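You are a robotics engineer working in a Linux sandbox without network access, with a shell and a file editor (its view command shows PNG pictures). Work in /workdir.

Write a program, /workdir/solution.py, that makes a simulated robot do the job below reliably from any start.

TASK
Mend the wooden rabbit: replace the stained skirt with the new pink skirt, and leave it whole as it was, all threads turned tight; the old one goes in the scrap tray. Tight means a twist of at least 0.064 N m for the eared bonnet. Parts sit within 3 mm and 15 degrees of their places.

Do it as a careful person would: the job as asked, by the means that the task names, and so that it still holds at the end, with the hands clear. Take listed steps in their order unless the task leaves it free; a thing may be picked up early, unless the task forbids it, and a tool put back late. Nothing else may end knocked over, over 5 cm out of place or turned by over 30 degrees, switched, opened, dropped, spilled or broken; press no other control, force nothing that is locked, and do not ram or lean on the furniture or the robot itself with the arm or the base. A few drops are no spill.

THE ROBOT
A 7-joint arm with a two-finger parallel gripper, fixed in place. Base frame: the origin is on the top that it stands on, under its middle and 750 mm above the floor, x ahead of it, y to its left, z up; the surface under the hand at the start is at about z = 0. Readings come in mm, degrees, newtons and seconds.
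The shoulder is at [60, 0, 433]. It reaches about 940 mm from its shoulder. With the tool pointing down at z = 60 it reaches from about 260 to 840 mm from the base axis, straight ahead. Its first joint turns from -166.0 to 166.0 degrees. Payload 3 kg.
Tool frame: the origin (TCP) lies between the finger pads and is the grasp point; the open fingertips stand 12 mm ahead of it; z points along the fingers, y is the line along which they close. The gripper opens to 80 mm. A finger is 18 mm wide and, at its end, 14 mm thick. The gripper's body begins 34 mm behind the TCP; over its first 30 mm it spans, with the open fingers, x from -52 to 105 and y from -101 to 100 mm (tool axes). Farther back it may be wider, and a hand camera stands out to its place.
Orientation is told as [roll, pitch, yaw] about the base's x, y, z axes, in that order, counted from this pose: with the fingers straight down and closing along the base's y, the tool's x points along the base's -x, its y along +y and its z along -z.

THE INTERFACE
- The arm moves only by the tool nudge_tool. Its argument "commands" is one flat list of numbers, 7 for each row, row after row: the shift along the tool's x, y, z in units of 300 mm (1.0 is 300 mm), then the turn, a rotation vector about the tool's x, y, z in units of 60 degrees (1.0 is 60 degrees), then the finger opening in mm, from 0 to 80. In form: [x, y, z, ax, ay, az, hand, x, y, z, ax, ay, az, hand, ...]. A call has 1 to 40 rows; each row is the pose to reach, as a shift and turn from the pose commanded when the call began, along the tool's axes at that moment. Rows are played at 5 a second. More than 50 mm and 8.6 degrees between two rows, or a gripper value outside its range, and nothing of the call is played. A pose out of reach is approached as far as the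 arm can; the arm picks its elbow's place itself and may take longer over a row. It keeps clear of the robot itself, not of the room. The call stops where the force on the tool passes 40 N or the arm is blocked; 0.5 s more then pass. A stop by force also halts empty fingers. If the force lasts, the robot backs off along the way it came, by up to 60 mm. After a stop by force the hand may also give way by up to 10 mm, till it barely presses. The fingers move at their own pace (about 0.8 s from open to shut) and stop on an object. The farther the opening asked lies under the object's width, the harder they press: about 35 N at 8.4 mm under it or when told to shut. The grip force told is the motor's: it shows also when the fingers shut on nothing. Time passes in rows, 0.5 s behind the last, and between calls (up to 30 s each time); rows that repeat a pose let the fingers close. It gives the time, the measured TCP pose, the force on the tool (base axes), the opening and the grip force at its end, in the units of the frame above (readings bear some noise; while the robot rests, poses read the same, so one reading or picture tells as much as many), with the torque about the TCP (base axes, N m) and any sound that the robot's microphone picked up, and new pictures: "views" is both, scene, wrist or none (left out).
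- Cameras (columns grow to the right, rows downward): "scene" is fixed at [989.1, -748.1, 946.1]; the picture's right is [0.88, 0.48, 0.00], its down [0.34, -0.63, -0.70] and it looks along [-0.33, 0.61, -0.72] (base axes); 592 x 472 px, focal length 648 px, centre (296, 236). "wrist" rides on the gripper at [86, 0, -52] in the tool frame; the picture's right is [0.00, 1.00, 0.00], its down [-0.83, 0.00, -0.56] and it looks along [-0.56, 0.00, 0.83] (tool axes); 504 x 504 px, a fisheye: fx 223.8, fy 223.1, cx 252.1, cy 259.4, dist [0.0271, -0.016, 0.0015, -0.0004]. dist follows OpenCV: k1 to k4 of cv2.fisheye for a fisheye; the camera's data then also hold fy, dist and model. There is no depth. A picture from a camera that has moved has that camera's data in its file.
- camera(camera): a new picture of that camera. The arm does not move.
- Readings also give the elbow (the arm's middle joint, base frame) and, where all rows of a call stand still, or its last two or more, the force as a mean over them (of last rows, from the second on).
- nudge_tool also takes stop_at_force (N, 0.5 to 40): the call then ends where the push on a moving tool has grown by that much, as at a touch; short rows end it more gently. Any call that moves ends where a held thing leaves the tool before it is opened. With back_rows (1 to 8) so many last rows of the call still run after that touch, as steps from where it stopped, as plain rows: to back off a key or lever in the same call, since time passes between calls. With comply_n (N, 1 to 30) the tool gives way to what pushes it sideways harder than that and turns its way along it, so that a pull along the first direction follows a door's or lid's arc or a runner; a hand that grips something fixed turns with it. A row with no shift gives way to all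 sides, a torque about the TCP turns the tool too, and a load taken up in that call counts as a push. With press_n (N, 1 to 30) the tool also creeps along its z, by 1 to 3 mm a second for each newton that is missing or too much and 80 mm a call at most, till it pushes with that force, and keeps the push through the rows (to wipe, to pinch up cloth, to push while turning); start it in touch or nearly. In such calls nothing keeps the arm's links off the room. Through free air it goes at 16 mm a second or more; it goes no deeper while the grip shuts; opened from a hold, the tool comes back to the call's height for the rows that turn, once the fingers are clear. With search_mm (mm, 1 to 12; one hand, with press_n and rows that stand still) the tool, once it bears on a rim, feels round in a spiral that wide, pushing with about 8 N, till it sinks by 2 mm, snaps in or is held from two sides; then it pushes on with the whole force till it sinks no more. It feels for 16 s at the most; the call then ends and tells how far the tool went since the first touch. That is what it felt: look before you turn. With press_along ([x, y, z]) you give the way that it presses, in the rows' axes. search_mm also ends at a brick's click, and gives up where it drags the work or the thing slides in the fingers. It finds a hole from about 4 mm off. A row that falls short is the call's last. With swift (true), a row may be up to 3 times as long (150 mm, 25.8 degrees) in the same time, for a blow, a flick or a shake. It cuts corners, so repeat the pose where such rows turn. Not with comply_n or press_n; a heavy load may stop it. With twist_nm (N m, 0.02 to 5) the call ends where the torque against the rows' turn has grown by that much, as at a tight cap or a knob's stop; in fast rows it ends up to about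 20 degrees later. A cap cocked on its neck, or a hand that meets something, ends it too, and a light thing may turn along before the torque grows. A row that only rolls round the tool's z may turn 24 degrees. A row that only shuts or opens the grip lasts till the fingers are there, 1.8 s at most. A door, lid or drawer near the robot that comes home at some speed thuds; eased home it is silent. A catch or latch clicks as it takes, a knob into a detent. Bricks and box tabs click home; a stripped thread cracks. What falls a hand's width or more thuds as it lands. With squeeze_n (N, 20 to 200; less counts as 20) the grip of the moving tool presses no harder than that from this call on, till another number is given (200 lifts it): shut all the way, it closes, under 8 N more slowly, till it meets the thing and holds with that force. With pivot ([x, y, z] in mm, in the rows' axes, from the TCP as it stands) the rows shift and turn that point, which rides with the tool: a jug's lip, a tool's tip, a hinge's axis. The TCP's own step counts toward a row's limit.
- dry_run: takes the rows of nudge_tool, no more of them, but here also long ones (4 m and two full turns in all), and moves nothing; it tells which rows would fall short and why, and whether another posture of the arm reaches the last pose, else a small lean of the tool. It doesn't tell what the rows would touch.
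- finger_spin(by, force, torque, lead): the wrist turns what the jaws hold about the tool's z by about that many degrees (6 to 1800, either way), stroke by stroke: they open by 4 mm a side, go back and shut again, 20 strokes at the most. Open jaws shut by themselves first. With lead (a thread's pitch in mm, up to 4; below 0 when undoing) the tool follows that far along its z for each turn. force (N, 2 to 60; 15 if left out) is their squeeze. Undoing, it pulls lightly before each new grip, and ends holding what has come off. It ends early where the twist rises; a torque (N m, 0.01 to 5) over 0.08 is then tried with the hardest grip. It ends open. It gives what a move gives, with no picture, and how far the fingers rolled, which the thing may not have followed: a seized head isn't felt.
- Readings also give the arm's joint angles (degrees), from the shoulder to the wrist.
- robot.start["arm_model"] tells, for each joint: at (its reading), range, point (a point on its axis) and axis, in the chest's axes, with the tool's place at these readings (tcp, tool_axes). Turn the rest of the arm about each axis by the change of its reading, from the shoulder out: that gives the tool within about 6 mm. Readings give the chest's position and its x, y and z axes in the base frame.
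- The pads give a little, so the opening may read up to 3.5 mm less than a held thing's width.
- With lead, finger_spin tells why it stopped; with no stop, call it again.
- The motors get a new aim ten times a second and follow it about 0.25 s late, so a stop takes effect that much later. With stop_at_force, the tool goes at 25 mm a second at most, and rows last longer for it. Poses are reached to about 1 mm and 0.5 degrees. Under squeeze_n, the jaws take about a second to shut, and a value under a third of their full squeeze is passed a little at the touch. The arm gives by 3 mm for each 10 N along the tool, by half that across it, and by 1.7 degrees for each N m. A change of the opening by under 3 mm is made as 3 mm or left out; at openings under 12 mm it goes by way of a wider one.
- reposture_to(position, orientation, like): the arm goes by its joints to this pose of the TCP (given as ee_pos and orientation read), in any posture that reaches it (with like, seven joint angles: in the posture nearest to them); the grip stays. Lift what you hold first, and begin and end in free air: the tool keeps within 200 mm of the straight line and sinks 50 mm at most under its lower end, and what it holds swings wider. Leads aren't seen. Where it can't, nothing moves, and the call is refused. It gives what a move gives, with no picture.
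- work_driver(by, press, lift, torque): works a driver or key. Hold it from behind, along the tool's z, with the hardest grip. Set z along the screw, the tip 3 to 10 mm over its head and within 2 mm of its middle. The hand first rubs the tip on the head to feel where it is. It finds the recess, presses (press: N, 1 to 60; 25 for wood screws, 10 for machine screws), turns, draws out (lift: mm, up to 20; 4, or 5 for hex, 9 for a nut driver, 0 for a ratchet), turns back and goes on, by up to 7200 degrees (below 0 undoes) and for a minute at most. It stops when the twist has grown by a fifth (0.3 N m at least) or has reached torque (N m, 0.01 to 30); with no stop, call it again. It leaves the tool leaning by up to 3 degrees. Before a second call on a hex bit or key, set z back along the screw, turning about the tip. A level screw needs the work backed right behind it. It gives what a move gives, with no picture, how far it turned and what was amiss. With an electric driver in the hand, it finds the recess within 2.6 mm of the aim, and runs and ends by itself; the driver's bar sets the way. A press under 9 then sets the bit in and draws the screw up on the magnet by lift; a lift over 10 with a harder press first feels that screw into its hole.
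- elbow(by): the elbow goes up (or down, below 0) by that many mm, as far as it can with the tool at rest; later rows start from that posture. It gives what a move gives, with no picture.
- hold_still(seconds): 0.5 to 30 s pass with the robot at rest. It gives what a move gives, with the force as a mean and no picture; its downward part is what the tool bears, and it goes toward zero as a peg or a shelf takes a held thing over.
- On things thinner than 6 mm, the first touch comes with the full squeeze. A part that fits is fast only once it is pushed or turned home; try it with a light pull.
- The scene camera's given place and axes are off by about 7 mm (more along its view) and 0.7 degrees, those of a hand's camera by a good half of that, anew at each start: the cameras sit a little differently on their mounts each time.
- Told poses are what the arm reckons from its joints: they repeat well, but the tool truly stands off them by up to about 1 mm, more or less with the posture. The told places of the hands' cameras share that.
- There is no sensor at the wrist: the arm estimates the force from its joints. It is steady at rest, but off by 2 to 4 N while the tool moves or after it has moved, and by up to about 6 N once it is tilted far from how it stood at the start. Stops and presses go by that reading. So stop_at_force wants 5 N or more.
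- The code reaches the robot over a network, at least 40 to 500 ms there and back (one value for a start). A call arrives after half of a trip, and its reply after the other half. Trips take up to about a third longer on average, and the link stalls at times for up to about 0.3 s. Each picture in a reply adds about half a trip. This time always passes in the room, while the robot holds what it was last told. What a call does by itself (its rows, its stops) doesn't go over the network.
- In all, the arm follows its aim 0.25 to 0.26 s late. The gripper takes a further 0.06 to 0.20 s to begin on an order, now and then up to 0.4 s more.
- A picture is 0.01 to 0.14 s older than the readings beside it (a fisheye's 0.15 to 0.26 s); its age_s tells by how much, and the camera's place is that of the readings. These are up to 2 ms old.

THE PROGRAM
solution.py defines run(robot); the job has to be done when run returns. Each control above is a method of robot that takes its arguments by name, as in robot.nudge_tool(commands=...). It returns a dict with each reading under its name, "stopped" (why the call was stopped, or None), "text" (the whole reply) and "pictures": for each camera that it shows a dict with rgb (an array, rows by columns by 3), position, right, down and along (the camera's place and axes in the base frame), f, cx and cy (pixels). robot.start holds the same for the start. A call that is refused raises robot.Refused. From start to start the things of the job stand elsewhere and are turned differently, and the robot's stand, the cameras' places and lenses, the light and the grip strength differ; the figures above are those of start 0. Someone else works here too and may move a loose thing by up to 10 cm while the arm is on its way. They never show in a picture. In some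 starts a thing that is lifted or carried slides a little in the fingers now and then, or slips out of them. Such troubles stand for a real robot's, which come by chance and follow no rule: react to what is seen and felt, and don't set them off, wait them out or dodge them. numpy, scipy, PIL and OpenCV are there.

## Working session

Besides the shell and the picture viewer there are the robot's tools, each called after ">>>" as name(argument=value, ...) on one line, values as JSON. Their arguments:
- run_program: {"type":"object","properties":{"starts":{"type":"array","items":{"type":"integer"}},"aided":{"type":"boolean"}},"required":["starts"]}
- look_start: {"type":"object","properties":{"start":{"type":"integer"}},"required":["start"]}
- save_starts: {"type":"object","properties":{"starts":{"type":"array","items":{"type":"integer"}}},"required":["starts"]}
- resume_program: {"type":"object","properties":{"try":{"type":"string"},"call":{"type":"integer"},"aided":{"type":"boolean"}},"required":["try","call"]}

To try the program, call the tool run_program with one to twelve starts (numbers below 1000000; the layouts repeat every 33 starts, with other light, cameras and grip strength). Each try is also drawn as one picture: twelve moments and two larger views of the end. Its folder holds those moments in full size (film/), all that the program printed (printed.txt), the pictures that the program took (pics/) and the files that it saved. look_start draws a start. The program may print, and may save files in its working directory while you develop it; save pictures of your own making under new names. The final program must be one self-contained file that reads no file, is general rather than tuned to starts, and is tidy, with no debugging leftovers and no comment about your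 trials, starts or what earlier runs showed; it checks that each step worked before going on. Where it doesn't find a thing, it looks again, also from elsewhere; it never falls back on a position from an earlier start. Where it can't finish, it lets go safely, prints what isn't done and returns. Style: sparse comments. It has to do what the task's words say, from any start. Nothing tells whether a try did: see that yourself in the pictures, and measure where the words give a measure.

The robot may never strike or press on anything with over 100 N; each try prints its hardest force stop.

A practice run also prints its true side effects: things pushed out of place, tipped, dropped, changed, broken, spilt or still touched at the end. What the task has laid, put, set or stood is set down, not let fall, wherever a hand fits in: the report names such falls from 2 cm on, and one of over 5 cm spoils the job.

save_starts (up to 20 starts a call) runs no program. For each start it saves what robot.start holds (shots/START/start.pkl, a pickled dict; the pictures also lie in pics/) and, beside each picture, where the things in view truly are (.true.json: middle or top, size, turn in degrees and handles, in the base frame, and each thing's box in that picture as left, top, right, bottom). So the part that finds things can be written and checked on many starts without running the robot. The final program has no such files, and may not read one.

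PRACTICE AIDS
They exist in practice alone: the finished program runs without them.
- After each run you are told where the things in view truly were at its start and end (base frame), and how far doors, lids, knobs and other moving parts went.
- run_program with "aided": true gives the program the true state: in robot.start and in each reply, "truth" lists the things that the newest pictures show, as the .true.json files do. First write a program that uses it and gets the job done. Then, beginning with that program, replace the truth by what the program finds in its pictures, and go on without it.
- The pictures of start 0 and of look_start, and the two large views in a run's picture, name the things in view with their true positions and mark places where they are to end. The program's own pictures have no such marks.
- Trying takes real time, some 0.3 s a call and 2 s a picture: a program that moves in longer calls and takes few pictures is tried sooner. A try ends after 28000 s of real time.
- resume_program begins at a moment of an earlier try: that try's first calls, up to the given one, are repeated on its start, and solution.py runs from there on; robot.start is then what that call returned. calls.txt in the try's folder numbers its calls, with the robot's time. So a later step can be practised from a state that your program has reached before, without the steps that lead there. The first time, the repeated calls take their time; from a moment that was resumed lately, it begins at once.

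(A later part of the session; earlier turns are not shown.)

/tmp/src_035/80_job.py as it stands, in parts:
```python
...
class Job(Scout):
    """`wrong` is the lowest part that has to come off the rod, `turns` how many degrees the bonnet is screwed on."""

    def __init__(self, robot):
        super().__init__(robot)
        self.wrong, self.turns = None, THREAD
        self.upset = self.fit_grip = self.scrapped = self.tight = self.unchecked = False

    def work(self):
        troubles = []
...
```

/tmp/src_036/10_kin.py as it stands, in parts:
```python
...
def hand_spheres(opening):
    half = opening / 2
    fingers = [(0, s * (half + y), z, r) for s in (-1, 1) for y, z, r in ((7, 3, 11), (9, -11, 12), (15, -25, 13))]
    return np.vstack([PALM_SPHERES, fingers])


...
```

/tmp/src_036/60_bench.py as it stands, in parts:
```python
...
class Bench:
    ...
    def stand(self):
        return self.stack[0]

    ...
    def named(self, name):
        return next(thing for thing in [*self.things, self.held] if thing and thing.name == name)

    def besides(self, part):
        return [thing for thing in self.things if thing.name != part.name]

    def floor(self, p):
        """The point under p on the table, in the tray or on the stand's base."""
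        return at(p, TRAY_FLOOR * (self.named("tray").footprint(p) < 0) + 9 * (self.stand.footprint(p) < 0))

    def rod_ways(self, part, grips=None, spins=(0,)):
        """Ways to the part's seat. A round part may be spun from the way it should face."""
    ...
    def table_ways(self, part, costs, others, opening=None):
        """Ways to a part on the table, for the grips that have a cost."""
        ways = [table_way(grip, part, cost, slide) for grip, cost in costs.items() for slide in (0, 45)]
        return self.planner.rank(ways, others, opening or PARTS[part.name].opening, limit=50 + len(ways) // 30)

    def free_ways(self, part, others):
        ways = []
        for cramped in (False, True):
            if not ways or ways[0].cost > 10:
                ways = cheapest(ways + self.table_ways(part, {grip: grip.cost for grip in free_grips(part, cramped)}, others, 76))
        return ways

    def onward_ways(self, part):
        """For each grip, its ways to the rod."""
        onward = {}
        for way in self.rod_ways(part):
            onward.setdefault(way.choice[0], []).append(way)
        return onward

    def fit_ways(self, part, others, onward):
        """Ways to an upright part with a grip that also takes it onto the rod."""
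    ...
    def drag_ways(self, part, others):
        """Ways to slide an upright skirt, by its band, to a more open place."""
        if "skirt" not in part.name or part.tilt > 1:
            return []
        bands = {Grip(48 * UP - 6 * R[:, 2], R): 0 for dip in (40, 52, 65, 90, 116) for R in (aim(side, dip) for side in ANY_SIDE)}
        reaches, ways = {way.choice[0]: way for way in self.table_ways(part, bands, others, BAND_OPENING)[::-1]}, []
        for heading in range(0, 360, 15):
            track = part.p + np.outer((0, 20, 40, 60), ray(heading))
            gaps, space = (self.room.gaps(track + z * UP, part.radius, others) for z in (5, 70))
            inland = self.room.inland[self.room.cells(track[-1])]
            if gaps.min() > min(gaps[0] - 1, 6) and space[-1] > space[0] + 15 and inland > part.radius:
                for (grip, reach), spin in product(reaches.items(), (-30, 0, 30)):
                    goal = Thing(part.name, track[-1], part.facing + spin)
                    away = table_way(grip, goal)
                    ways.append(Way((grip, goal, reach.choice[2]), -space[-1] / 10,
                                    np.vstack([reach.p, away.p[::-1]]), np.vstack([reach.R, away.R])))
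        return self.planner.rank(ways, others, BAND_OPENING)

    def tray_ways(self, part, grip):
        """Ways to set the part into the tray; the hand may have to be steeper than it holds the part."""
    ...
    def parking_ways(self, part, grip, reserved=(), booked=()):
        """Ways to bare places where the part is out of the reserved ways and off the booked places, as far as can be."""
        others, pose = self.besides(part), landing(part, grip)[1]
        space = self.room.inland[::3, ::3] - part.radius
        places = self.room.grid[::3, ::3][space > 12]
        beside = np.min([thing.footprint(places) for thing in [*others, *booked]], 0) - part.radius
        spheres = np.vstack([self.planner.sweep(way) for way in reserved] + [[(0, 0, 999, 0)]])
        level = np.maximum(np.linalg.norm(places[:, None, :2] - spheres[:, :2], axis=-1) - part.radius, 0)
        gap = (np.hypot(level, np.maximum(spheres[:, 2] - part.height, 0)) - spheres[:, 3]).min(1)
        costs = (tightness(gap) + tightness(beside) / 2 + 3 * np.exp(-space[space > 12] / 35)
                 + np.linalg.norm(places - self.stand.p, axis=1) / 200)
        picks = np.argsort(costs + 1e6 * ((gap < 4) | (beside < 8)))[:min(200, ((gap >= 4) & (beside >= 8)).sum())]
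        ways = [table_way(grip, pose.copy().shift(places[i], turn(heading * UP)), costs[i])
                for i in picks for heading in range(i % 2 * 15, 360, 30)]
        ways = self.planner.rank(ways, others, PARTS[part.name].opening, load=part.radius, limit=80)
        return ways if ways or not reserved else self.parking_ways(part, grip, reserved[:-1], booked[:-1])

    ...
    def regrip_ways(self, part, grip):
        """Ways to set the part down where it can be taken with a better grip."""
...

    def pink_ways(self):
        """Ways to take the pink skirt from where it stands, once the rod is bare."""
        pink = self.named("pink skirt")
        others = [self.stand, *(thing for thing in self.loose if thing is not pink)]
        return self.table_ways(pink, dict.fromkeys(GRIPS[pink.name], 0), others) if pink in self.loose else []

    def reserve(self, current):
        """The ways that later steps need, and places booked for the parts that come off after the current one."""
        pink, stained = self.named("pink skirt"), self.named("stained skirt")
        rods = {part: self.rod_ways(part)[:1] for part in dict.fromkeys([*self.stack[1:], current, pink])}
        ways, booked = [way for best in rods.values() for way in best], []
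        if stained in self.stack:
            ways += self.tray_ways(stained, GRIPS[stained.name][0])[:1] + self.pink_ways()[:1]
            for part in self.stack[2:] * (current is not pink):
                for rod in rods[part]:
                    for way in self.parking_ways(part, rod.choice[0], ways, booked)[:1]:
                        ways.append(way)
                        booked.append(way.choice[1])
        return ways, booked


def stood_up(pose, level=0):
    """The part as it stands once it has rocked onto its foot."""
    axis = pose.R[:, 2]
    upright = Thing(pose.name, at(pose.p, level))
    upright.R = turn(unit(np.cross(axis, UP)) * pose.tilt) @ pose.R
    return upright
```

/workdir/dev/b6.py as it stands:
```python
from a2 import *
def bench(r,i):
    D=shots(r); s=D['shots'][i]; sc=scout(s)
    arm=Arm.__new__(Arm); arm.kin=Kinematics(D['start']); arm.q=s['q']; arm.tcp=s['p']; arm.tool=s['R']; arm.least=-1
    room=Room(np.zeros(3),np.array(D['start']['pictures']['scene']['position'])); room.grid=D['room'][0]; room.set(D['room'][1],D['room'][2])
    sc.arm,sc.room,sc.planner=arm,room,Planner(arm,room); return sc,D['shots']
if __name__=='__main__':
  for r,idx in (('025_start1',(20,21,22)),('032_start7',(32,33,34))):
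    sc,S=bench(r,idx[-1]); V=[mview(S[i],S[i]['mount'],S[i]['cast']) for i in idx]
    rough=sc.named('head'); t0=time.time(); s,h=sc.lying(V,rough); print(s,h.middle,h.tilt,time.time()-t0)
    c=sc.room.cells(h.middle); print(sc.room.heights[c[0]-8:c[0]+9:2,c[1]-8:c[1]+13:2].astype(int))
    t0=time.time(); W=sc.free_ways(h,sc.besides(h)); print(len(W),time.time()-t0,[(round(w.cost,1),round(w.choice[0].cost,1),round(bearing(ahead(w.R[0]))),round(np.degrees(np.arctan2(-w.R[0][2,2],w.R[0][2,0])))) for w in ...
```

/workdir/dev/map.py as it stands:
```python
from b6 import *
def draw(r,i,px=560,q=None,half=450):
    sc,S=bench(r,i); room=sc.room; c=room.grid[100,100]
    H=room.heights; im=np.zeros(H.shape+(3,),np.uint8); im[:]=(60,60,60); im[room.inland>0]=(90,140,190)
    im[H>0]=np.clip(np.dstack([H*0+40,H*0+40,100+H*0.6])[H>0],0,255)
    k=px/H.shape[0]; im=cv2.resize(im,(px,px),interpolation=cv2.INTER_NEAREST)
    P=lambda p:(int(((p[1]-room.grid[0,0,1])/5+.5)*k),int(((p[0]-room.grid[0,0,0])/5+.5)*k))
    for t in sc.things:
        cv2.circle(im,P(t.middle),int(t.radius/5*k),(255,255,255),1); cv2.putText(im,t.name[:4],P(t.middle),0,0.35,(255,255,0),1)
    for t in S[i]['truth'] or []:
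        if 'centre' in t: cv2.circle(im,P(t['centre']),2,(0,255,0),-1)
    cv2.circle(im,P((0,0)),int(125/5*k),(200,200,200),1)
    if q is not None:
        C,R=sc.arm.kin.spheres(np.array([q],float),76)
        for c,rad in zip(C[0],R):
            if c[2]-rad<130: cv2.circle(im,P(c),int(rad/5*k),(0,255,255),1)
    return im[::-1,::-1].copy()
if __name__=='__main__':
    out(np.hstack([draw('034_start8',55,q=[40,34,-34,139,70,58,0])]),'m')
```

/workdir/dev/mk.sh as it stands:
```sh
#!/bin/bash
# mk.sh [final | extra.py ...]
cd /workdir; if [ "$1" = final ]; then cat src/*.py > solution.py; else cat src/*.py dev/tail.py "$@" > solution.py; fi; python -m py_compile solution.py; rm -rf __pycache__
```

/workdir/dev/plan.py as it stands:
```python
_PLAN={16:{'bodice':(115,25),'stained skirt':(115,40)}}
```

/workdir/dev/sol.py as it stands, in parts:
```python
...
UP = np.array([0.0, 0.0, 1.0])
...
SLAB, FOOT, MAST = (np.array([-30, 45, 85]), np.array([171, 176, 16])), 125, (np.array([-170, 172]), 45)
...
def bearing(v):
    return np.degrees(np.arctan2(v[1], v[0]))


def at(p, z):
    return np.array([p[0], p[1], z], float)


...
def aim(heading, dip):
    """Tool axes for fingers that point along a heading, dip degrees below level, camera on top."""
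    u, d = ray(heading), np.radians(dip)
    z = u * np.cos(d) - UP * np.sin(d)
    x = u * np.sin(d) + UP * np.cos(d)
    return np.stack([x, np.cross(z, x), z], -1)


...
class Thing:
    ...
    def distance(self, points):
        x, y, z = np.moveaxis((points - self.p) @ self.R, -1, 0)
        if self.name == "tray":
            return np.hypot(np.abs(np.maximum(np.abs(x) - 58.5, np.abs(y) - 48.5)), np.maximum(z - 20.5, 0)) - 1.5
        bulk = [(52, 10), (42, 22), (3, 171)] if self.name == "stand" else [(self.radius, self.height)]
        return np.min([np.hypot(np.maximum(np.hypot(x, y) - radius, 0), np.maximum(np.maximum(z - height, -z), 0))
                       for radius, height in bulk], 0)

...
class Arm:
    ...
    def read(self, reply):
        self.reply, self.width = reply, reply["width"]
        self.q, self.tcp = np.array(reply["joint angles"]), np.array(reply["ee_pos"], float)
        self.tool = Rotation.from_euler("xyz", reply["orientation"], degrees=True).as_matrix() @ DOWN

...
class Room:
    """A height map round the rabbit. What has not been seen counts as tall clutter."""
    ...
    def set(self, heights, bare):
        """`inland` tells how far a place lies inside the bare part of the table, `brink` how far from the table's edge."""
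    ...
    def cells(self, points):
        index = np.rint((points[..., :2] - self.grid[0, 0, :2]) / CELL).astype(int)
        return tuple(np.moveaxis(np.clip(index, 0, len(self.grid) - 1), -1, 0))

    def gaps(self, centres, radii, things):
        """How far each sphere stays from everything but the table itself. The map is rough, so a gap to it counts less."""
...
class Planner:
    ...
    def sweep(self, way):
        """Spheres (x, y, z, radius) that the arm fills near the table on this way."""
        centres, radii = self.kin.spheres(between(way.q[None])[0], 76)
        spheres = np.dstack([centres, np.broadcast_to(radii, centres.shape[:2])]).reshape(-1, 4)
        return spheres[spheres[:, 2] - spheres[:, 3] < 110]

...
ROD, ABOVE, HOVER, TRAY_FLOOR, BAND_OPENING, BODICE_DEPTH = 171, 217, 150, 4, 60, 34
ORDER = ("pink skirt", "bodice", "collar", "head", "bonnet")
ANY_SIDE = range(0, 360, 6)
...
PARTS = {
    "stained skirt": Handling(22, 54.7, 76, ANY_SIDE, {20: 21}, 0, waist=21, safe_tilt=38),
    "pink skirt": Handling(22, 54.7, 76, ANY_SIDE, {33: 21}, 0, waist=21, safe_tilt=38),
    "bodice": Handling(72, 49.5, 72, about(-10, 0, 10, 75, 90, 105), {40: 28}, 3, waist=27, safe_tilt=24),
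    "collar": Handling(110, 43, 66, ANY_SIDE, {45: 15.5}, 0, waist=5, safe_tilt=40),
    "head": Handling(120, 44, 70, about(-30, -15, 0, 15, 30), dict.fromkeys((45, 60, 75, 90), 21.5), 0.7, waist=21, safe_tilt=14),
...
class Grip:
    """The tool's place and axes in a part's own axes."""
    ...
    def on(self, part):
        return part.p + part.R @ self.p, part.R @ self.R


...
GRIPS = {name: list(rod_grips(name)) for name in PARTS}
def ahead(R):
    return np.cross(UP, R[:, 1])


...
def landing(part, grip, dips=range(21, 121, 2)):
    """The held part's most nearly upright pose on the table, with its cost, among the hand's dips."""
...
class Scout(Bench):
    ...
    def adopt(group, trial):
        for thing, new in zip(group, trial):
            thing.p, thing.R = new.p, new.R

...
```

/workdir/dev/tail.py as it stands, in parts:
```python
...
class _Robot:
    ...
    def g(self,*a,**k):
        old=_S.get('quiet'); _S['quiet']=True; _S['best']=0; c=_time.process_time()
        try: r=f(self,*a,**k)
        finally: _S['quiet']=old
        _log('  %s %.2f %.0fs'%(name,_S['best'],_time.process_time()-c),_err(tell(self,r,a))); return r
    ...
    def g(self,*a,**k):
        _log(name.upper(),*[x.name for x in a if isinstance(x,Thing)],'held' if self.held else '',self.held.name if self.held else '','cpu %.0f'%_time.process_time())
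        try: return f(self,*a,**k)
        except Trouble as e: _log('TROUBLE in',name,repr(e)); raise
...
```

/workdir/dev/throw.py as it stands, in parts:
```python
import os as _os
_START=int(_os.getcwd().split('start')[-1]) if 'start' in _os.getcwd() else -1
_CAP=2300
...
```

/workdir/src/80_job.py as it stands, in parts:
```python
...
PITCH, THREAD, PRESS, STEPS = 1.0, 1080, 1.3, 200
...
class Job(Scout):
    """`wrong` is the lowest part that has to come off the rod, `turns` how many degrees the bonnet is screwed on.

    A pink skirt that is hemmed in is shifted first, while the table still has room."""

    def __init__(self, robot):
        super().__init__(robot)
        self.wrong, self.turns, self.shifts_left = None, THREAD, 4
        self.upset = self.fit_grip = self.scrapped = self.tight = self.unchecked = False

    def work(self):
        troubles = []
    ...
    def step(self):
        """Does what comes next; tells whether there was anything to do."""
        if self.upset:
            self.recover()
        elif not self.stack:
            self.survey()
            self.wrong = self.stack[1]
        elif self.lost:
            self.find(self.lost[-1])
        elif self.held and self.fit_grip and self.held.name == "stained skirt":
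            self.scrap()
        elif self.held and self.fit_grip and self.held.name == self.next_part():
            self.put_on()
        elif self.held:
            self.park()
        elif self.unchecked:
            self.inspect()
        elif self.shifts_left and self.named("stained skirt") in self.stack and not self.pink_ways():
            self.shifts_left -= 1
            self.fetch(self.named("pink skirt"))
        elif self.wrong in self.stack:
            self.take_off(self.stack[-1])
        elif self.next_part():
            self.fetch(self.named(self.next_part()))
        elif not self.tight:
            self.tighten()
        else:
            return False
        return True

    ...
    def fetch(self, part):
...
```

```bash
cd /workdir; python - <<'E'
def sub(f,a,b,n=1):
    s=open('src/'+f).read(); assert s.count(a)==n,(f,a,s.count(a)); open('src/'+f,'w').write(s.replace(a,b))
s=open('src/60_bench.py').read()
a=s.index('    def pink_ways(self):'); b=s.index('def stood_up')
s=s[:a]+'''    def reserve(self, current):
        """The ways that later steps need, and places booked for the parts that have yet to be set down."""
        pink, stained = self.named("pink skirt"), self.named("stained skirt")
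        rods = {part: self.rod_ways(part)[:1] for part in dict.fromkeys([*self.stack[1:], current, pink])}
        ways, booked, waiting = [way for best in rods.values() for way in best], [], self.stack[2:]
        if stained in self.stack:
            others = [self.stand, *(thing for thing in self.loose if thing is not pink)]
            pickups = self.table_ways(pink, dict.fromkeys(GRIPS[pink.name], 0), others)
            if not pickups:
                pickups, waiting = self.free_ways(pink, others) or self.drag_ways(pink, others), [pink, *waiting]
            ways += self.tray_ways(stained, GRIPS[stained.name][0])[:1] + pickups[:1]
            for part in waiting:
                for rod in rods[part]:
                    for way in self.parking_ways(part, rod.choice[0], ways, booked)[:1]:
                        ways.append(way)
                        booked.append(way.choice[1])
        return ways, booked


'''+s[b:]
open('src/60_bench.py','w').write(s)
sub('80_job.py','''        elif self.shifts_left and self.named("stained skirt") in self.stack and not self.pink_ways():
            self.shifts_left -= 1
            self.fetch(self.named("pink skirt"))
''','')
sub('80_job.py','''how many degrees the bonnet is screwed on.

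    A pink skirt that is hemmed in is shifted first, while the table still has room."""''','''how many degrees the bonnet is screwed on."""''')
sub('80_job.py','self.wrong, self.turns, self.shifts_left = None, THREAD, 4','self.wrong, self.turns = None, THREAD')
E
cat > dev/d8.py <<'E'
from map import *
def hd(w): return round(float(w.cost),1),round(bearing(ahead(w.R[0]))),round(np.degrees(np.arctan2(-w.R[0][2,2],w.R[0][2,0])))
def dry(r,i=10):
    sc,S=bench(r,i); sc.held=None; o=[]
    if len(sc.stack)<6: sc,S=bench(r,i+1)
    if len(sc.stack)<6: print(r,'no stack'); return
    while len(sc.stack)>2:
        part=sc.stack[-1]; rod=sc.rod_ways(part)
        if not rod: print(r,'NO ROD WAY',part.name); return
        rod=rod[0]; sc.stack.pop(); sc.held=part
        P=sc.parking_ways(part,rod.choice[0],*sc.reserve(part))
        if not P: print(r,'NO PARK',part.name); return
        o.append('%s %.0f/%.0f%s'%(part.name[:3],rod.cost,P[0].cost,P[0].choice[1].p[:2].astype(int) if V else ''))
        sc.adopt([part],[stood_up(P[0].choice[1])]); sc.loose.append(part); sc.held=None
    st=sc.stack[1]; rod=sc.rod_ways(st); sc.stack.pop(); sc.held=st; T=sc.tray_ways(st,rod[0].choice[0]); o.append('old %.0f/%s |'%(rod[0].cost,'%.0f'%T[0].cost if T else 'NONE'))
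    sc.held=None; sc.adopt([st],[Thing(st.name,at(sc.named('tray').p,4))]); sc.loose.append(st)
    for n in ORDER:
        p=sc.named(n)
        for k in range(4):
            W=sc.fit_ways(p,sc.besides(p),sc.onward_ways(p))
            if W and W[0].cost<22: o.append('%s %.0f'%(n[:3],W[0].cost)); break
            F=sc.free_ways(p,sc.besides(p))
            if not F:
                Dg=sc.drag_ways(p,sc.besides(p))
                if not Dg: o.append(n+' STUCK'); break
                o.append('drag %.0f'%Dg[0].cost); sc.adopt([p],[Dg[0].choice[1]]); continue
            sc.loose.remove(p); sc.held=p; Rg=sc.regrip_ways(p,F[0].choice[0]); o.append('free %.0f regrip %s'%(F[0].cost,'%.0f'%Rg[0].cost if Rg else 'NONE'))
            Rg=Rg or sc.parking_ways(p,F[0].choice[0]); sc.adopt([p],[stood_up(Rg[0].choice[1])]); sc.loose.append(p); sc.held=None
        sc.loose.remove(p); sc.stack.append(Thing(n,at(sc.stand.p,PARTS[n].seat),sc.stand.facing))
    print(r,*o,flush=True)
V=len(sys.argv)<4
for r in sys.argv[1:]: dry(r)
E
cd dev; timeout 550 python d8.py 035_start15 036_start15
```

```text
035_start15 no stack
036_start15 bon 7/15[231 367] hea 7/10[202  67] col 1/4[412 262] bod 4/7[472 351] old 4/3 | drag 6 free 8 regrip NONE free 2 regrip NONE free 2 regrip NONE free 1 regrip 13 bod 7 col 2 hea 12 bon 16
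```

```bash
cd /workdir/dev; cat > d9.py <<'E'
from map import *
def hd(w): return round(float(w.cost),1),round(bearing(ahead(w.R[0]))),round(np.degrees(np.arctan2(-w.R[0][2,2],w.R[0][2,0])))
sc,S=bench('036_start15',11); sc.held=None; pink=sc.named('pink skirt')
while len(sc.stack)>2:
    part=sc.stack[-1]; rod=sc.rod_ways(part)[0]; sc.stack.pop(); sc.held=part
    ways,booked=sc.reserve(part); print(part.name,len(ways),[(b.name,b.p[:2].astype(int)) for b in booked])
    P=sc.parking_ways(part,rod.choice[0],ways,booked); print('   ->',P[0].choice[1].p)
    sc.adopt([part],[stood_up(P[0].choice[1])]); sc.loose.append(part); sc.held=None
im=draw('036_start15',11,px=1000); k=1000/201; g=sc.room.grid[0,0]
P=lambda p:(999-int(((p[1]-g[1])/5+.5)*k),999-int(((p[0]-g[0])/5+.5)*k))
for t in sc.loose: cv2.circle(im,P(t.p),int(t.radius/5*k),(255,0,0),2)
rod=sc.rod_ways(pink)[0]; print(hd(rod))
for c in sc.planner.sweep(rod): cv2.circle(im,P(c),int(c[3]/5*k),(0,255,255),1)
out(im[150:750,100:800],'m')
E
timeout 550 python d9.py
```

```text
bonnet 12 [('pink skirt', array([322, 487])), ('bodice', array([471, 322])), ('collar', array([397, 247])), ('head', array([217, 306]))]
   -> [202.56  97.15   0.46]
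head 10 [('pink skirt', array([322, 487])), ('bodice', array([471, 322])), ('collar', array([397, 247]))]
   -> [217.34 306.91   0.2 ]
collar 7 [('pink skirt', array([322, 487])), ('bodice', array([471, 322]))]
   -> [397.   247.     0.05]
bodice 5 [('pink skirt', array([322, 487]))]
   -> [471.83 322.29   0.28]
(5.4, -164, 33)
```

View /workdir/view/m.png

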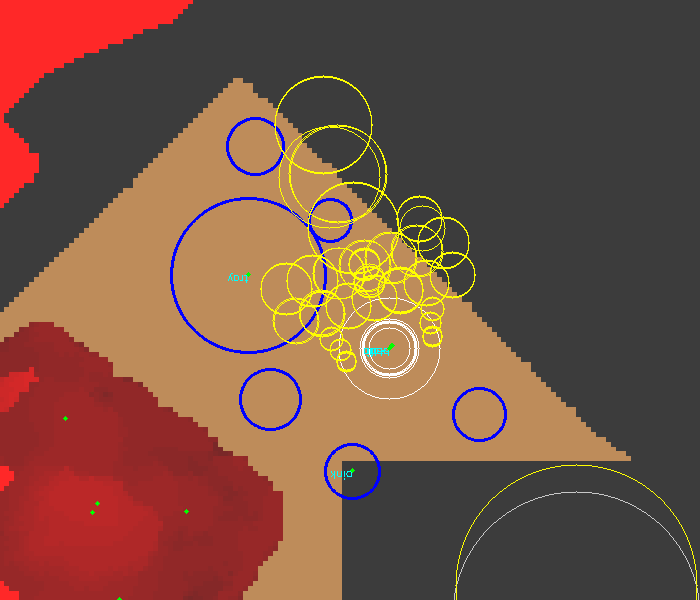

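```bash
cd /workdir/dev; cat > d9.py <<'E'
from map import *
def hd(w): return round(float(w.cost),1),round(bearing(ahead(w.R[0]))),round(np.degrees(np.arctan2(-w.R[0][2,2],w.R[0][2,0])))
for i0 in (10,11):
  sc,S=bench('036_start15',i0); sc.held=None; pink=sc.named('pink skirt'); print(len(sc.stack))
  if len(sc.stack)<6: continue
  while len(sc.stack)>2:
    part=sc.stack[-1]; rod=sc.rod_ways(part)[0]; sc.stack.pop(); sc.held=part
    ways,booked=sc.reserve(part); P=sc.parking_ways(part,rod.choice[0],ways,booked); print(part.name,len(ways),[(b.name,b.p[:2].astype(int)) for b in booked],'->',P[0].choice[1].p[:2].astype(int))
    sc.adopt([part],[stood_up(P[0].choice[1])]); sc.loose.append(part); sc.held=None
  st=sc.stack.pop(); sc.adopt([st],[Thing(st.name,at(sc.named('tray').p,4))]); sc.loose.append(st)
  Dg=sc.drag_ways(pink,sc.besides(pink)); print('drag',len(Dg),Dg and Dg[0].choice[1].p); sc.adopt([pink],[Dg[0].choice[1]])
  F=sc.free_ways(pink,sc.besides(pink)); print([hd(w) for w in F[:3]]); sc.loose.remove(pink); sc.held=pink
  kept=sc.reserve(pink); on=sc.onward_ways(pink); print(len(kept[0]),len(on))
  b=list(on)[0]; P=sc.parking_ways(pink,b,*kept); print(len(P),[(hd(w),w.choice[1].p[:2].astype(int)) for w in P[:3]],landing(pink,F[0].choice[0])[1].tilt)
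  print([hd(w) for w in sc.regrip_ways(pink,F[0].choice[0])[:3]])
E
timeout 550 python d9.py
```

```text
6
bonnet 12 [('pink skirt', array([322, 487])), ('bodice', array([472, 351])), ('collar', array([412, 262])), ('head', array([202,  67]))] -> [231 367]
head 10 [('pink skirt', array([322, 487])), ('bodice', array([472, 351])), ('collar', array([412, 262]))] -> [202  67]
collar 8 [('pink skirt', array([322, 487])), ('bodice', array([472, 351]))] -> [412 262]
bodice 6 [('pink skirt', array([322, 487]))] -> [472 351]
drag 6 [196.9 255.2   0. ]
[(8.0, -79, 78), (8.0, -79, 78), (8.1, -79, 78)]
1 10
0 [] 1.0000000000002647
[]
6
bonnet 12 [('pink skirt', array([322, 487])), ('bodice', array([471, 322])), ('collar', array([397, 247])), ('head', array([217, 306]))] -> [202  97]
head 10 [('pink skirt', array([322, 487])), ('bodice', array([471, 322])), ('collar', array([397, 247]))] -> [217 306]
collar 7 [('pink skirt', array([322, 487])), ('bodice', array([471, 322]))] -> [397 247]
bodice 5 [('pink skirt', array([322, 487]))] -> [471 322]
drag 0 []Traceback (most recent call last):
  File "/workdir/dev/d9.py", line 11, in <module>
    Dg=sc.drag_ways(pink,sc.besides(pink)); print('drag',len(Dg),Dg and Dg[0].choice[1].p); sc.adopt([pink],[Dg[0].choice[1]])
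                                                                                                             ~~^^^
IndexError: list index out of range
```

```bash
cd /workdir; python - <<'E'
def sub(f,a,b,n=1):
    s=open('src/'+f).read(); assert s.count(a)==n,(f,a,s.count(a)); open('src/'+f,'w').write(s.replace(a,b))
sub('60_bench.py','''    def floor(self, p):''','''    def scrap_heap(self):
        """The stained skirt where it is to end."""
        return Thing("stained skirt", at(self.named("tray").p, TRAY_FLOOR))

    def floor(self, p):''')
sub('60_bench.py','others, pose = self.besides(part), landing(part, grip)[1]','others, pose = [*self.besides(part), self.scrap_heap()], landing(part, grip)[1]')
sub('60_bench.py','''            others = [self.stand, *(thing for thing in self.loose if thing is not pink)]
''','''            others = [self.stand, self.scrap_heap(), *(thing for thing in self.loose if thing is not pink)]
''')
sub('60_bench.py','''                pickups, waiting = self.free_ways(pink, others) or self.drag_ways(pink, others), [pink, *waiting]
''','''                pickups, waiting = self.free_ways(pink, others), [pink, *waiting]
            for drag in [] if pickups else self.drag_ways(pink, others)[:1]:
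                pickups = self.free_ways(drag.choice[1], others)
                ways.append(drag)
                booked.append(drag.choice[1])
''')
sub('60_bench.py','''            gaps, space = (self.room.gaps(track + z * UP, part.radius, others) for z in (5, 70))
''','''            gaps, space = self.room.gaps(track + 5 * UP, part.radius, others), self.room.gaps(track + 70 * UP, 0, [self.stand])
''')
E
cd dev; timeout 550 python d9.py
```

```text
6
bonnet 13 [('pink skirt', array([196, 255])), ('pink skirt', array([217,  82])), ('bodice', array([321, 487])), ('collar', array([427, 277])), ('head', array([322, 487]))] -> [456 366]
head 11 [('pink skirt', array([196, 255])), ('pink skirt', array([217,  82])), ('bodice', array([321, 487])), ('collar', array([412, 262]))] -> [322 487]
collar 9 [('pink skirt', array([196, 255])), ('pink skirt', array([217,  82])), ('bodice', array([216,  82]))] -> [412 262]
bodice 7 [('pink skirt', array([196, 255])), ('pink skirt', array([217,  82]))] -> [216  82]
drag 6 [196.9 255.2   0. ]
[(4.1, -13, 100), (4.1, -13, 100), (4.9, -1, 110)]
1 9
0 [] 1.0000000000002647
[]
6
bonnet 13 [('pink skirt', array([196, 255])), ('pink skirt', array([472, 322])), ('bodice', array([321, 487])), ('collar', array([397, 247])), ('head', array([202, 112]))] -> [441 381]
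head 11 [('pink skirt', array([196, 255])), ('pink skirt', array([472, 322])), ('bodice', array([201,  67])), ('collar', array([397, 247]))] -> [337 472]
collar 9 [('pink skirt', array([196, 255])), ('pink skirt', array([472, 322])), ('bodice', array([201,  67]))] -> [397 247]
bodice 7 [('pink skirt', array([196, 255])), ('pink skirt', array([472, 322]))] -> [201  67]
drag 5 [196.93 255.13   0.  ]
[(3.5, -15, 100), (3.5, -15, 100), (3.5, -15, 100)]
1 15
21 [((7.4, 120, 33), array([457, 307])), ((7.4, 120, 33), array([457, 307])), ((7.5, 120, 33), array([457, 307]))] 0.9999999999999002
[(17.7, -48, 99), (17.8, -78, 99), (17.9, -48, 99)]
```

```bash
cd /workdir/dev; cat ../src/10_kin.py | sed -n 1,45p; cat > d10.py <<'E'
from map import *
sc,S=bench('036_start15',11); sc.held=None; pink=sc.named('pink skirt'); o=sc.besides(pink); room=sc.room
hand=hand_spheres(60)
flat=Room(np.zeros(3),room.lens); flat.grid=room.grid; flat.set(room.heights*0,room.heights==0)
for dip in (35,45,55,65,75):
    row=[]
    for h in range(-114,-70,6):
        R=aim(h,dip); p=pink.p+48*UP-6*R[:,2]; C=p+hand[:,:3]@R.T
        slab=(np.linalg.norm(np.maximum(np.abs(C-SLAB[0])-SLAB[1],0),axis=-1)-hand[:,3]).min()
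        rab=min((t.distance(C)-hand[:,3]).min() for t in sc.stack)
        over=np.maximum(C[:,2:]-room.levels,0); cl=(np.sqrt((room.spaces[room.cells(C)]**2+over**2).min(-1))-hand[:,3]).min()
        row.append('%4d:%3.0f %3.0f %3.0f'%(h,slab,rab,cl))
    print(dip,' |'.join(row))
E
python d10.py
```

```text
# ---------------------------------------------------------------- the arm's shape and reach

# Spheres (joints before it, x, y, z, radius) with the arm straight up, from the shoulder.
LINK_SPHERES = np.array([
    (0, -30, 0, -270, 122), (0, 0, 0, -170, 70), (1, 0, -30, -80, 65), (1, 0, -65, 0, 65),
    (2, 0, 65, 0, 65), (2, 0, 25, 90, 65), (2, 0, 0, 170, 62), (3, 20, 15, 240, 62),
    (3, 82, 55, 316, 58), (4, 82, -55, 316, 58), (4, 20, -15, 390, 60), (5, 0, 0, 470, 60),
    (5, 0, 40, 530, 50), (5, 0, 75, 590, 38), (5, 0, 80, 640, 42), (5, 0, 80, 700, 52),
    (6, 0, 0, 700, 54), (6, -45, 0, 700, 52), (6, -88, 0, 660, 50), (6, -88, 0, 715, 50),
    (7, -88, 0, 775, 47)], float)
PALM_SPHERES = np.array(
    [(x, y, z, r) for y in np.linspace(-82, 82, 7) for x, z, r in ((0, -54, 24), (-5, -88, 27))]
    + [(-41, 0, -57, 17), (-41, 0, -76, 17), (93, 0, -63, 21), (60, 0, -82, 12),
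       (-14, -66, -116, 24), (14, -66, -116, 24)], float)


def hand_spheres(opening):
    half = opening / 2
    fingers = [(0, s * (half + y), z, r) for s in (-1, 1) for y, z, r in ((7, 3, 11), (9, -11, 12), (15, -25, 13))]
    return np.vstack([PALM_SPHERES, fingers])


class Kinematics:
    """Works on many postures at once; angles in degrees."""

    def __init__(self, start):
        model = start["arm_model"]
        axes, origin = np.array(start["chest axes"]).T, np.array(start["chest position"])
        self.limits = np.array(model["range"])
        self.points = np.array(model["point"]) @ axes.T + origin
        self.axes = unit(np.array(model["axis"]) @ axes.T)
        self.tcp, self.tool = axes @ model["tcp"] + origin, axes @ np.array(model["tool_axes"]).T
        tcp, tool, points, axes = self.forward(-np.array([model["at"]]))
        self.tcp, self.tool, self.points, self.axes = tcp[0], tool[0], points[0], axes[0]
        self.shoulder = self.points[1]

    def frames(self, q):
        R, t = [np.tile(np.eye(3), (len(q), 1, 1))], [np.zeros((len(q), 3))]
        for axis, point, angle in zip(self.axes, self.points, np.radians(q).T):
            K = np.cross(np.eye(3), axis)
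            Q = np.eye(3) + np.sin(angle)[:, None, None] * K + (1 - np.cos(angle))[:, None, None] * (K @ K)
            R.append(R[-1] @ Q)
            t.append(t[-1] + (R[-2] - R[-1]) @ point)
35 -114: 18   4 -24 |-108: 15  13 -24 |-102: 13  23 -19 | -96: 11  33 -14 | -90:  9  43 -14 | -84:  6  49 -17 | -78:  3  51 -17 | -72:  0  53 -17
45 -114: 17  -0 -19 |-108: 15   8 -17 |-102: 12  18  -7 | -96: 10  27  -3 | -90:  6  37  -6 | -84:  3  46 -12 | -78: -0  51 -15 | -72: -5  53 -17
55 -114: 16  -4 -11 |-108: 14   4  -5 |-102: 11  12   0 | -96:  7  21   8 | -90:  4  30   4 | -84:  0  39  -5 | -78: -3  48  -9 | -72:-12  53 -12
65 -114:  7  -6  -1 |-108:  7  -1   2 |-102:  6   6  12 | -96:  4  14  15 | -90:  1  22  10 | -84: -3  31   1 | -78:-12  40  -3 | -72:-21  49  -6
75 -114: -2 -10   9 |-108: -3  -4  13 |-102: -3   0  23 | -96: -3   7  19 | -90: -4  14  15 | -84:-12  22   8 | -78:-19  30   5 | -72:-19  39   8
```

```bash
cd /workdir; python - <<'E'
def sub(f,a,b,n=1):
    s=open('src/'+f).read(); assert s.count(a)==n,(f,a,s.count(a)); open('src/'+f,'w').write(s.replace(a,b))
old=open('/tmp/src_036/60_bench.py').read(); s=open('src/60_bench.py').read()
s=s[:s.index('    def reserve(self')]+old[old.index('    def pink_ways'):]
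open('src/60_bench.py','w').write(s)
sub('60_bench.py','others = [self.stand, *(thing for thing in self.loose if thing is not pink)]','others = [self.stand, self.scrap_heap(), *(thing for thing in self.loose if thing is not pink)]')
sub('60_bench.py','''        bands = {Grip(48 * UP - 6 * R[:, 2], R): 0 for dip in (40, 52, 65, 90, 116) for R in (aim(side, dip) for side in ANY_SIDE)}
''','''        tools = [aim(side, dip) for side in range(0, 360, 3) for dip in (40, 48, 54, 59, 65, 90, 116)]
        bands = {Grip(48 * UP - 6 * R[:, 2], R): 0 for R in tools}
''')
sub('60_bench.py','product(reaches.items(), (-30, 0, 30))','product(reaches.items(), (-30, -15, 0, 15, 30))')
sub('80_job.py','''        elif self.wrong in self.stack:
            self.take_off''','''        elif self.shifts_left and self.named("stained skirt") in self.stack and not self.pink_ways():
            self.shifts_left -= 1
            self.fetch(self.named("pink skirt"))
        elif self.wrong in self.stack:
            self.take_off''')
sub('80_job.py','''how many degrees the bonnet is screwed on."""''','''how many degrees the bonnet is screwed on.

    A pink skirt that is hemmed in is shifted first, while the table still has room."""''')
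sub('80_job.py','self.wrong, self.turns = None, THREAD','self.wrong, self.turns, self.shifts_left = None, THREAD, 4')
s=open('dev/d8.py').read()
s=s.replace('''    while len(sc.stack)>2:
        part''','''    p=sc.named('pink skirt')
    for k in range(4):
        if sc.pink_ways(): break
        F=sc.free_ways(p,sc.besides(p))
        if not F:
            Dg=sc.drag_ways(p,sc.besides(p))
            if not Dg: o.append('EARLY STUCK'); break
            o.append('drag %.0f %s'%(Dg[0].cost,Dg[0].choice[1].p[:2].astype(int))); sc.adopt([p],[Dg[0].choice[1]]); continue
        sc.loose.remove(p); sc.held=p; Rg=sc.regrip_ways(p,F[0].choice[0]); o.append('free %.0f regrip %s'%(F[0].cost,'%.0f %s'%(Rg[0].cost,Rg[0].choice[1].p[:2].astype(int)) if Rg else 'NONE'))
        Rg=Rg or sc.parking_ways(p,F[0].choice[0]); sc.adopt([p],[stood_up(Rg[0].choice[1])]); sc.loose.append(p); sc.held=None
    while len(sc.stack)>2:
        part''',1)
s=s.replace('''    if len(sc.stack)<6: sc,S=bench(r,i+1)
    if len(sc.stack)<6: print(r,'no stack'); return
''','''    while len(sc.stack)>=6 and i<12 and len(S[i+1]['stack'])==6 and r[:3]>='036' and i<11: i+=1; sc,S=bench(r,i)
    if len(sc.stack)<6: sc,S=bench(r,8)
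    if len(sc.stack)<6: print(r,'no stack'); return
''').replace('V=len(sys.argv)<4','V=len(sys.argv)<5')
open('dev/d8.py','w').write(s)
E
cd dev; time timeout 570 python d8.py 035_start15 036_start15 034_start15
```

```text
035_start15 drag 4 [196 255] free 6 regrip 16 [486 336] bon 6/14[441 382] hea 7/8[337 456] col 2/6[397 247] bod 5/9[216  82] old 5/4 | pin 4 bod 11 col 4 hea 12 bon 11
036_start15 drag 5 [196 255] free 6 regrip 16 [471 322] bon 6/12[442 381] hea 7/7[337 472] col 2/9[382 232] bod 5/9[216  82] old 5/4 | pin 3 bod 11 col 4 hea 12 bon 11
034_start15 drag 6 [196 255] free 5 regrip 22 [471 337] bon 6/16[232 366] hea 7/12[202 261] col 2/6[412 262] bod 5/7[321 487] old 5/4 | pin 5 bod 9 col 4 hea 15 bon 15
real	0m35.888s
user	0m35.301s
sys	0m0.772s
```

```bash
cd /workdir/dev; (timeout 570 python d8.py 035_start0 036_start1 035_start2 036_start3 035_start4 036_start5 036_start6 036_start7 035_start8 036_start9 2>&1 | cut -c1-200 > /tmp/a.txt &) ; timeout 570 python d8.py 036_start10 035_start11 035_start12 035_start13 036_start14 036_start16 036_start17 035_start18 036_start19 035_start30 2>&1 | cut -c1-200; sleep 20; cat /tmp/a.txt; cd ..; echo '_PLAN={}' > dev/plan.py; dev/mk.sh dev/throw.py dev/plan.py
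```

```text
036_start10 bon 5/9 hea 5/6 col 2/4 bod 3/4 old 4/4 | pin 9 bod 5 col 4 hea 8 bon 9
035_start11 bon 7/7 hea 5/7 col 2/4 bod 4/6 old 3/4 | pin 4 bod 8 col 4 hea 9 bon 10
035_start12 free 2 regrip 5 [ 589 -317] bon 1/3 hea 1/3 col 1/2 bod 3/3 old 2/3 | pin 1 bod 5 col 2 hea 2 bon 2
035_start13 bon 2/9 hea 2/7 col 1/4 bod 2/5 old 3/4 | pin 2 bod 5 col 3 hea 6 bon 4
036_start14 bon 1/4 hea 1/2 col 1/2 bod 3/2 old 2/4 | pin 3 bod 5 col 3 hea 1 bon 1
036_start16 bon 1/7 hea 2/5 col 1/3 bod 1/7 old 3/3 | pin 3 bod 5 col 2 hea 6 bon 3
036_start17 bon 1/6 hea 1/7 col 1/3 bod 1/3 old 3/3 | pin 1 bod 2 col 2 hea 4 bon 3
035_start18 bon 2/6 hea 2/5 col 1/3 bod 2/7 old 3/4 | pin 6 bod 4 col 3 hea 6 bon 4
036_start19 bon 1/6 hea 1/7 col 1/4 bod 3/4 old 3/4 | pin 2 bod 6 col 3 hea 4 bon 3
035_start30 free 4 regrip 13 [628 -95] bon 7/6 hea 4/6 col 3/4 bod 6/7 old 3/4 | pin 2 bod 9 col 5 hea 9 bon 10
035_start0 bon 1/6 hea 1/7 col 1/3 bod 2/3 old 6/3 | pin 2 bod 3 col 2 hea 2 bon 4
036_start1 bon 1/4 hea 1/4 col 1/4 bod 3/4 old 3/4 | pin 2 bod 6 col 3 hea 2 bon 3
035_start2 bon 1/4 hea 1/2 col 1/2 bod 3/2 old 1/5 | pin 3 bod 5 col 3 hea 1 bon 3
036_start3 bon 1/6 hea 1/7 col 1/3 bod 3/3 old 3/4 | pin 1 bod 5 col 2 hea 3 bon 2
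035_start4 bon 1/4 hea 1/3 col 1/2 bod 3/2 old 3/4 | pin 1 bod 4 col 2 hea 1 bon 3
036_start5 bon 1/6 hea 1/4 col 1/4 bod 3/3 old 3/3 | pin 2 bod 6 col 2 hea 2 bon 2
036_start6 bon 1/6 hea 0/6 col 1/3 bod 4/3 old 5/4 | pin 2 bod 6 col 2 hea 1 bon 2
036_start7 bon 2/8 hea 2/8 col 1/6 bod 2/4 old 4/4 | pin 8 bod 5 col 5 hea 5 bon 3
035_start8 bon 6/8 hea 6/8 col 2/4 bod 3/7 old 2/4 | pin 12 bod 9 col 4 hea 12 bon 8
036_start9 bon 1/6 hea 1/7 col 1/3 bod 1/3 old 3/4 | pin 2 bod 3 col 2 hea 3 bon 2
```

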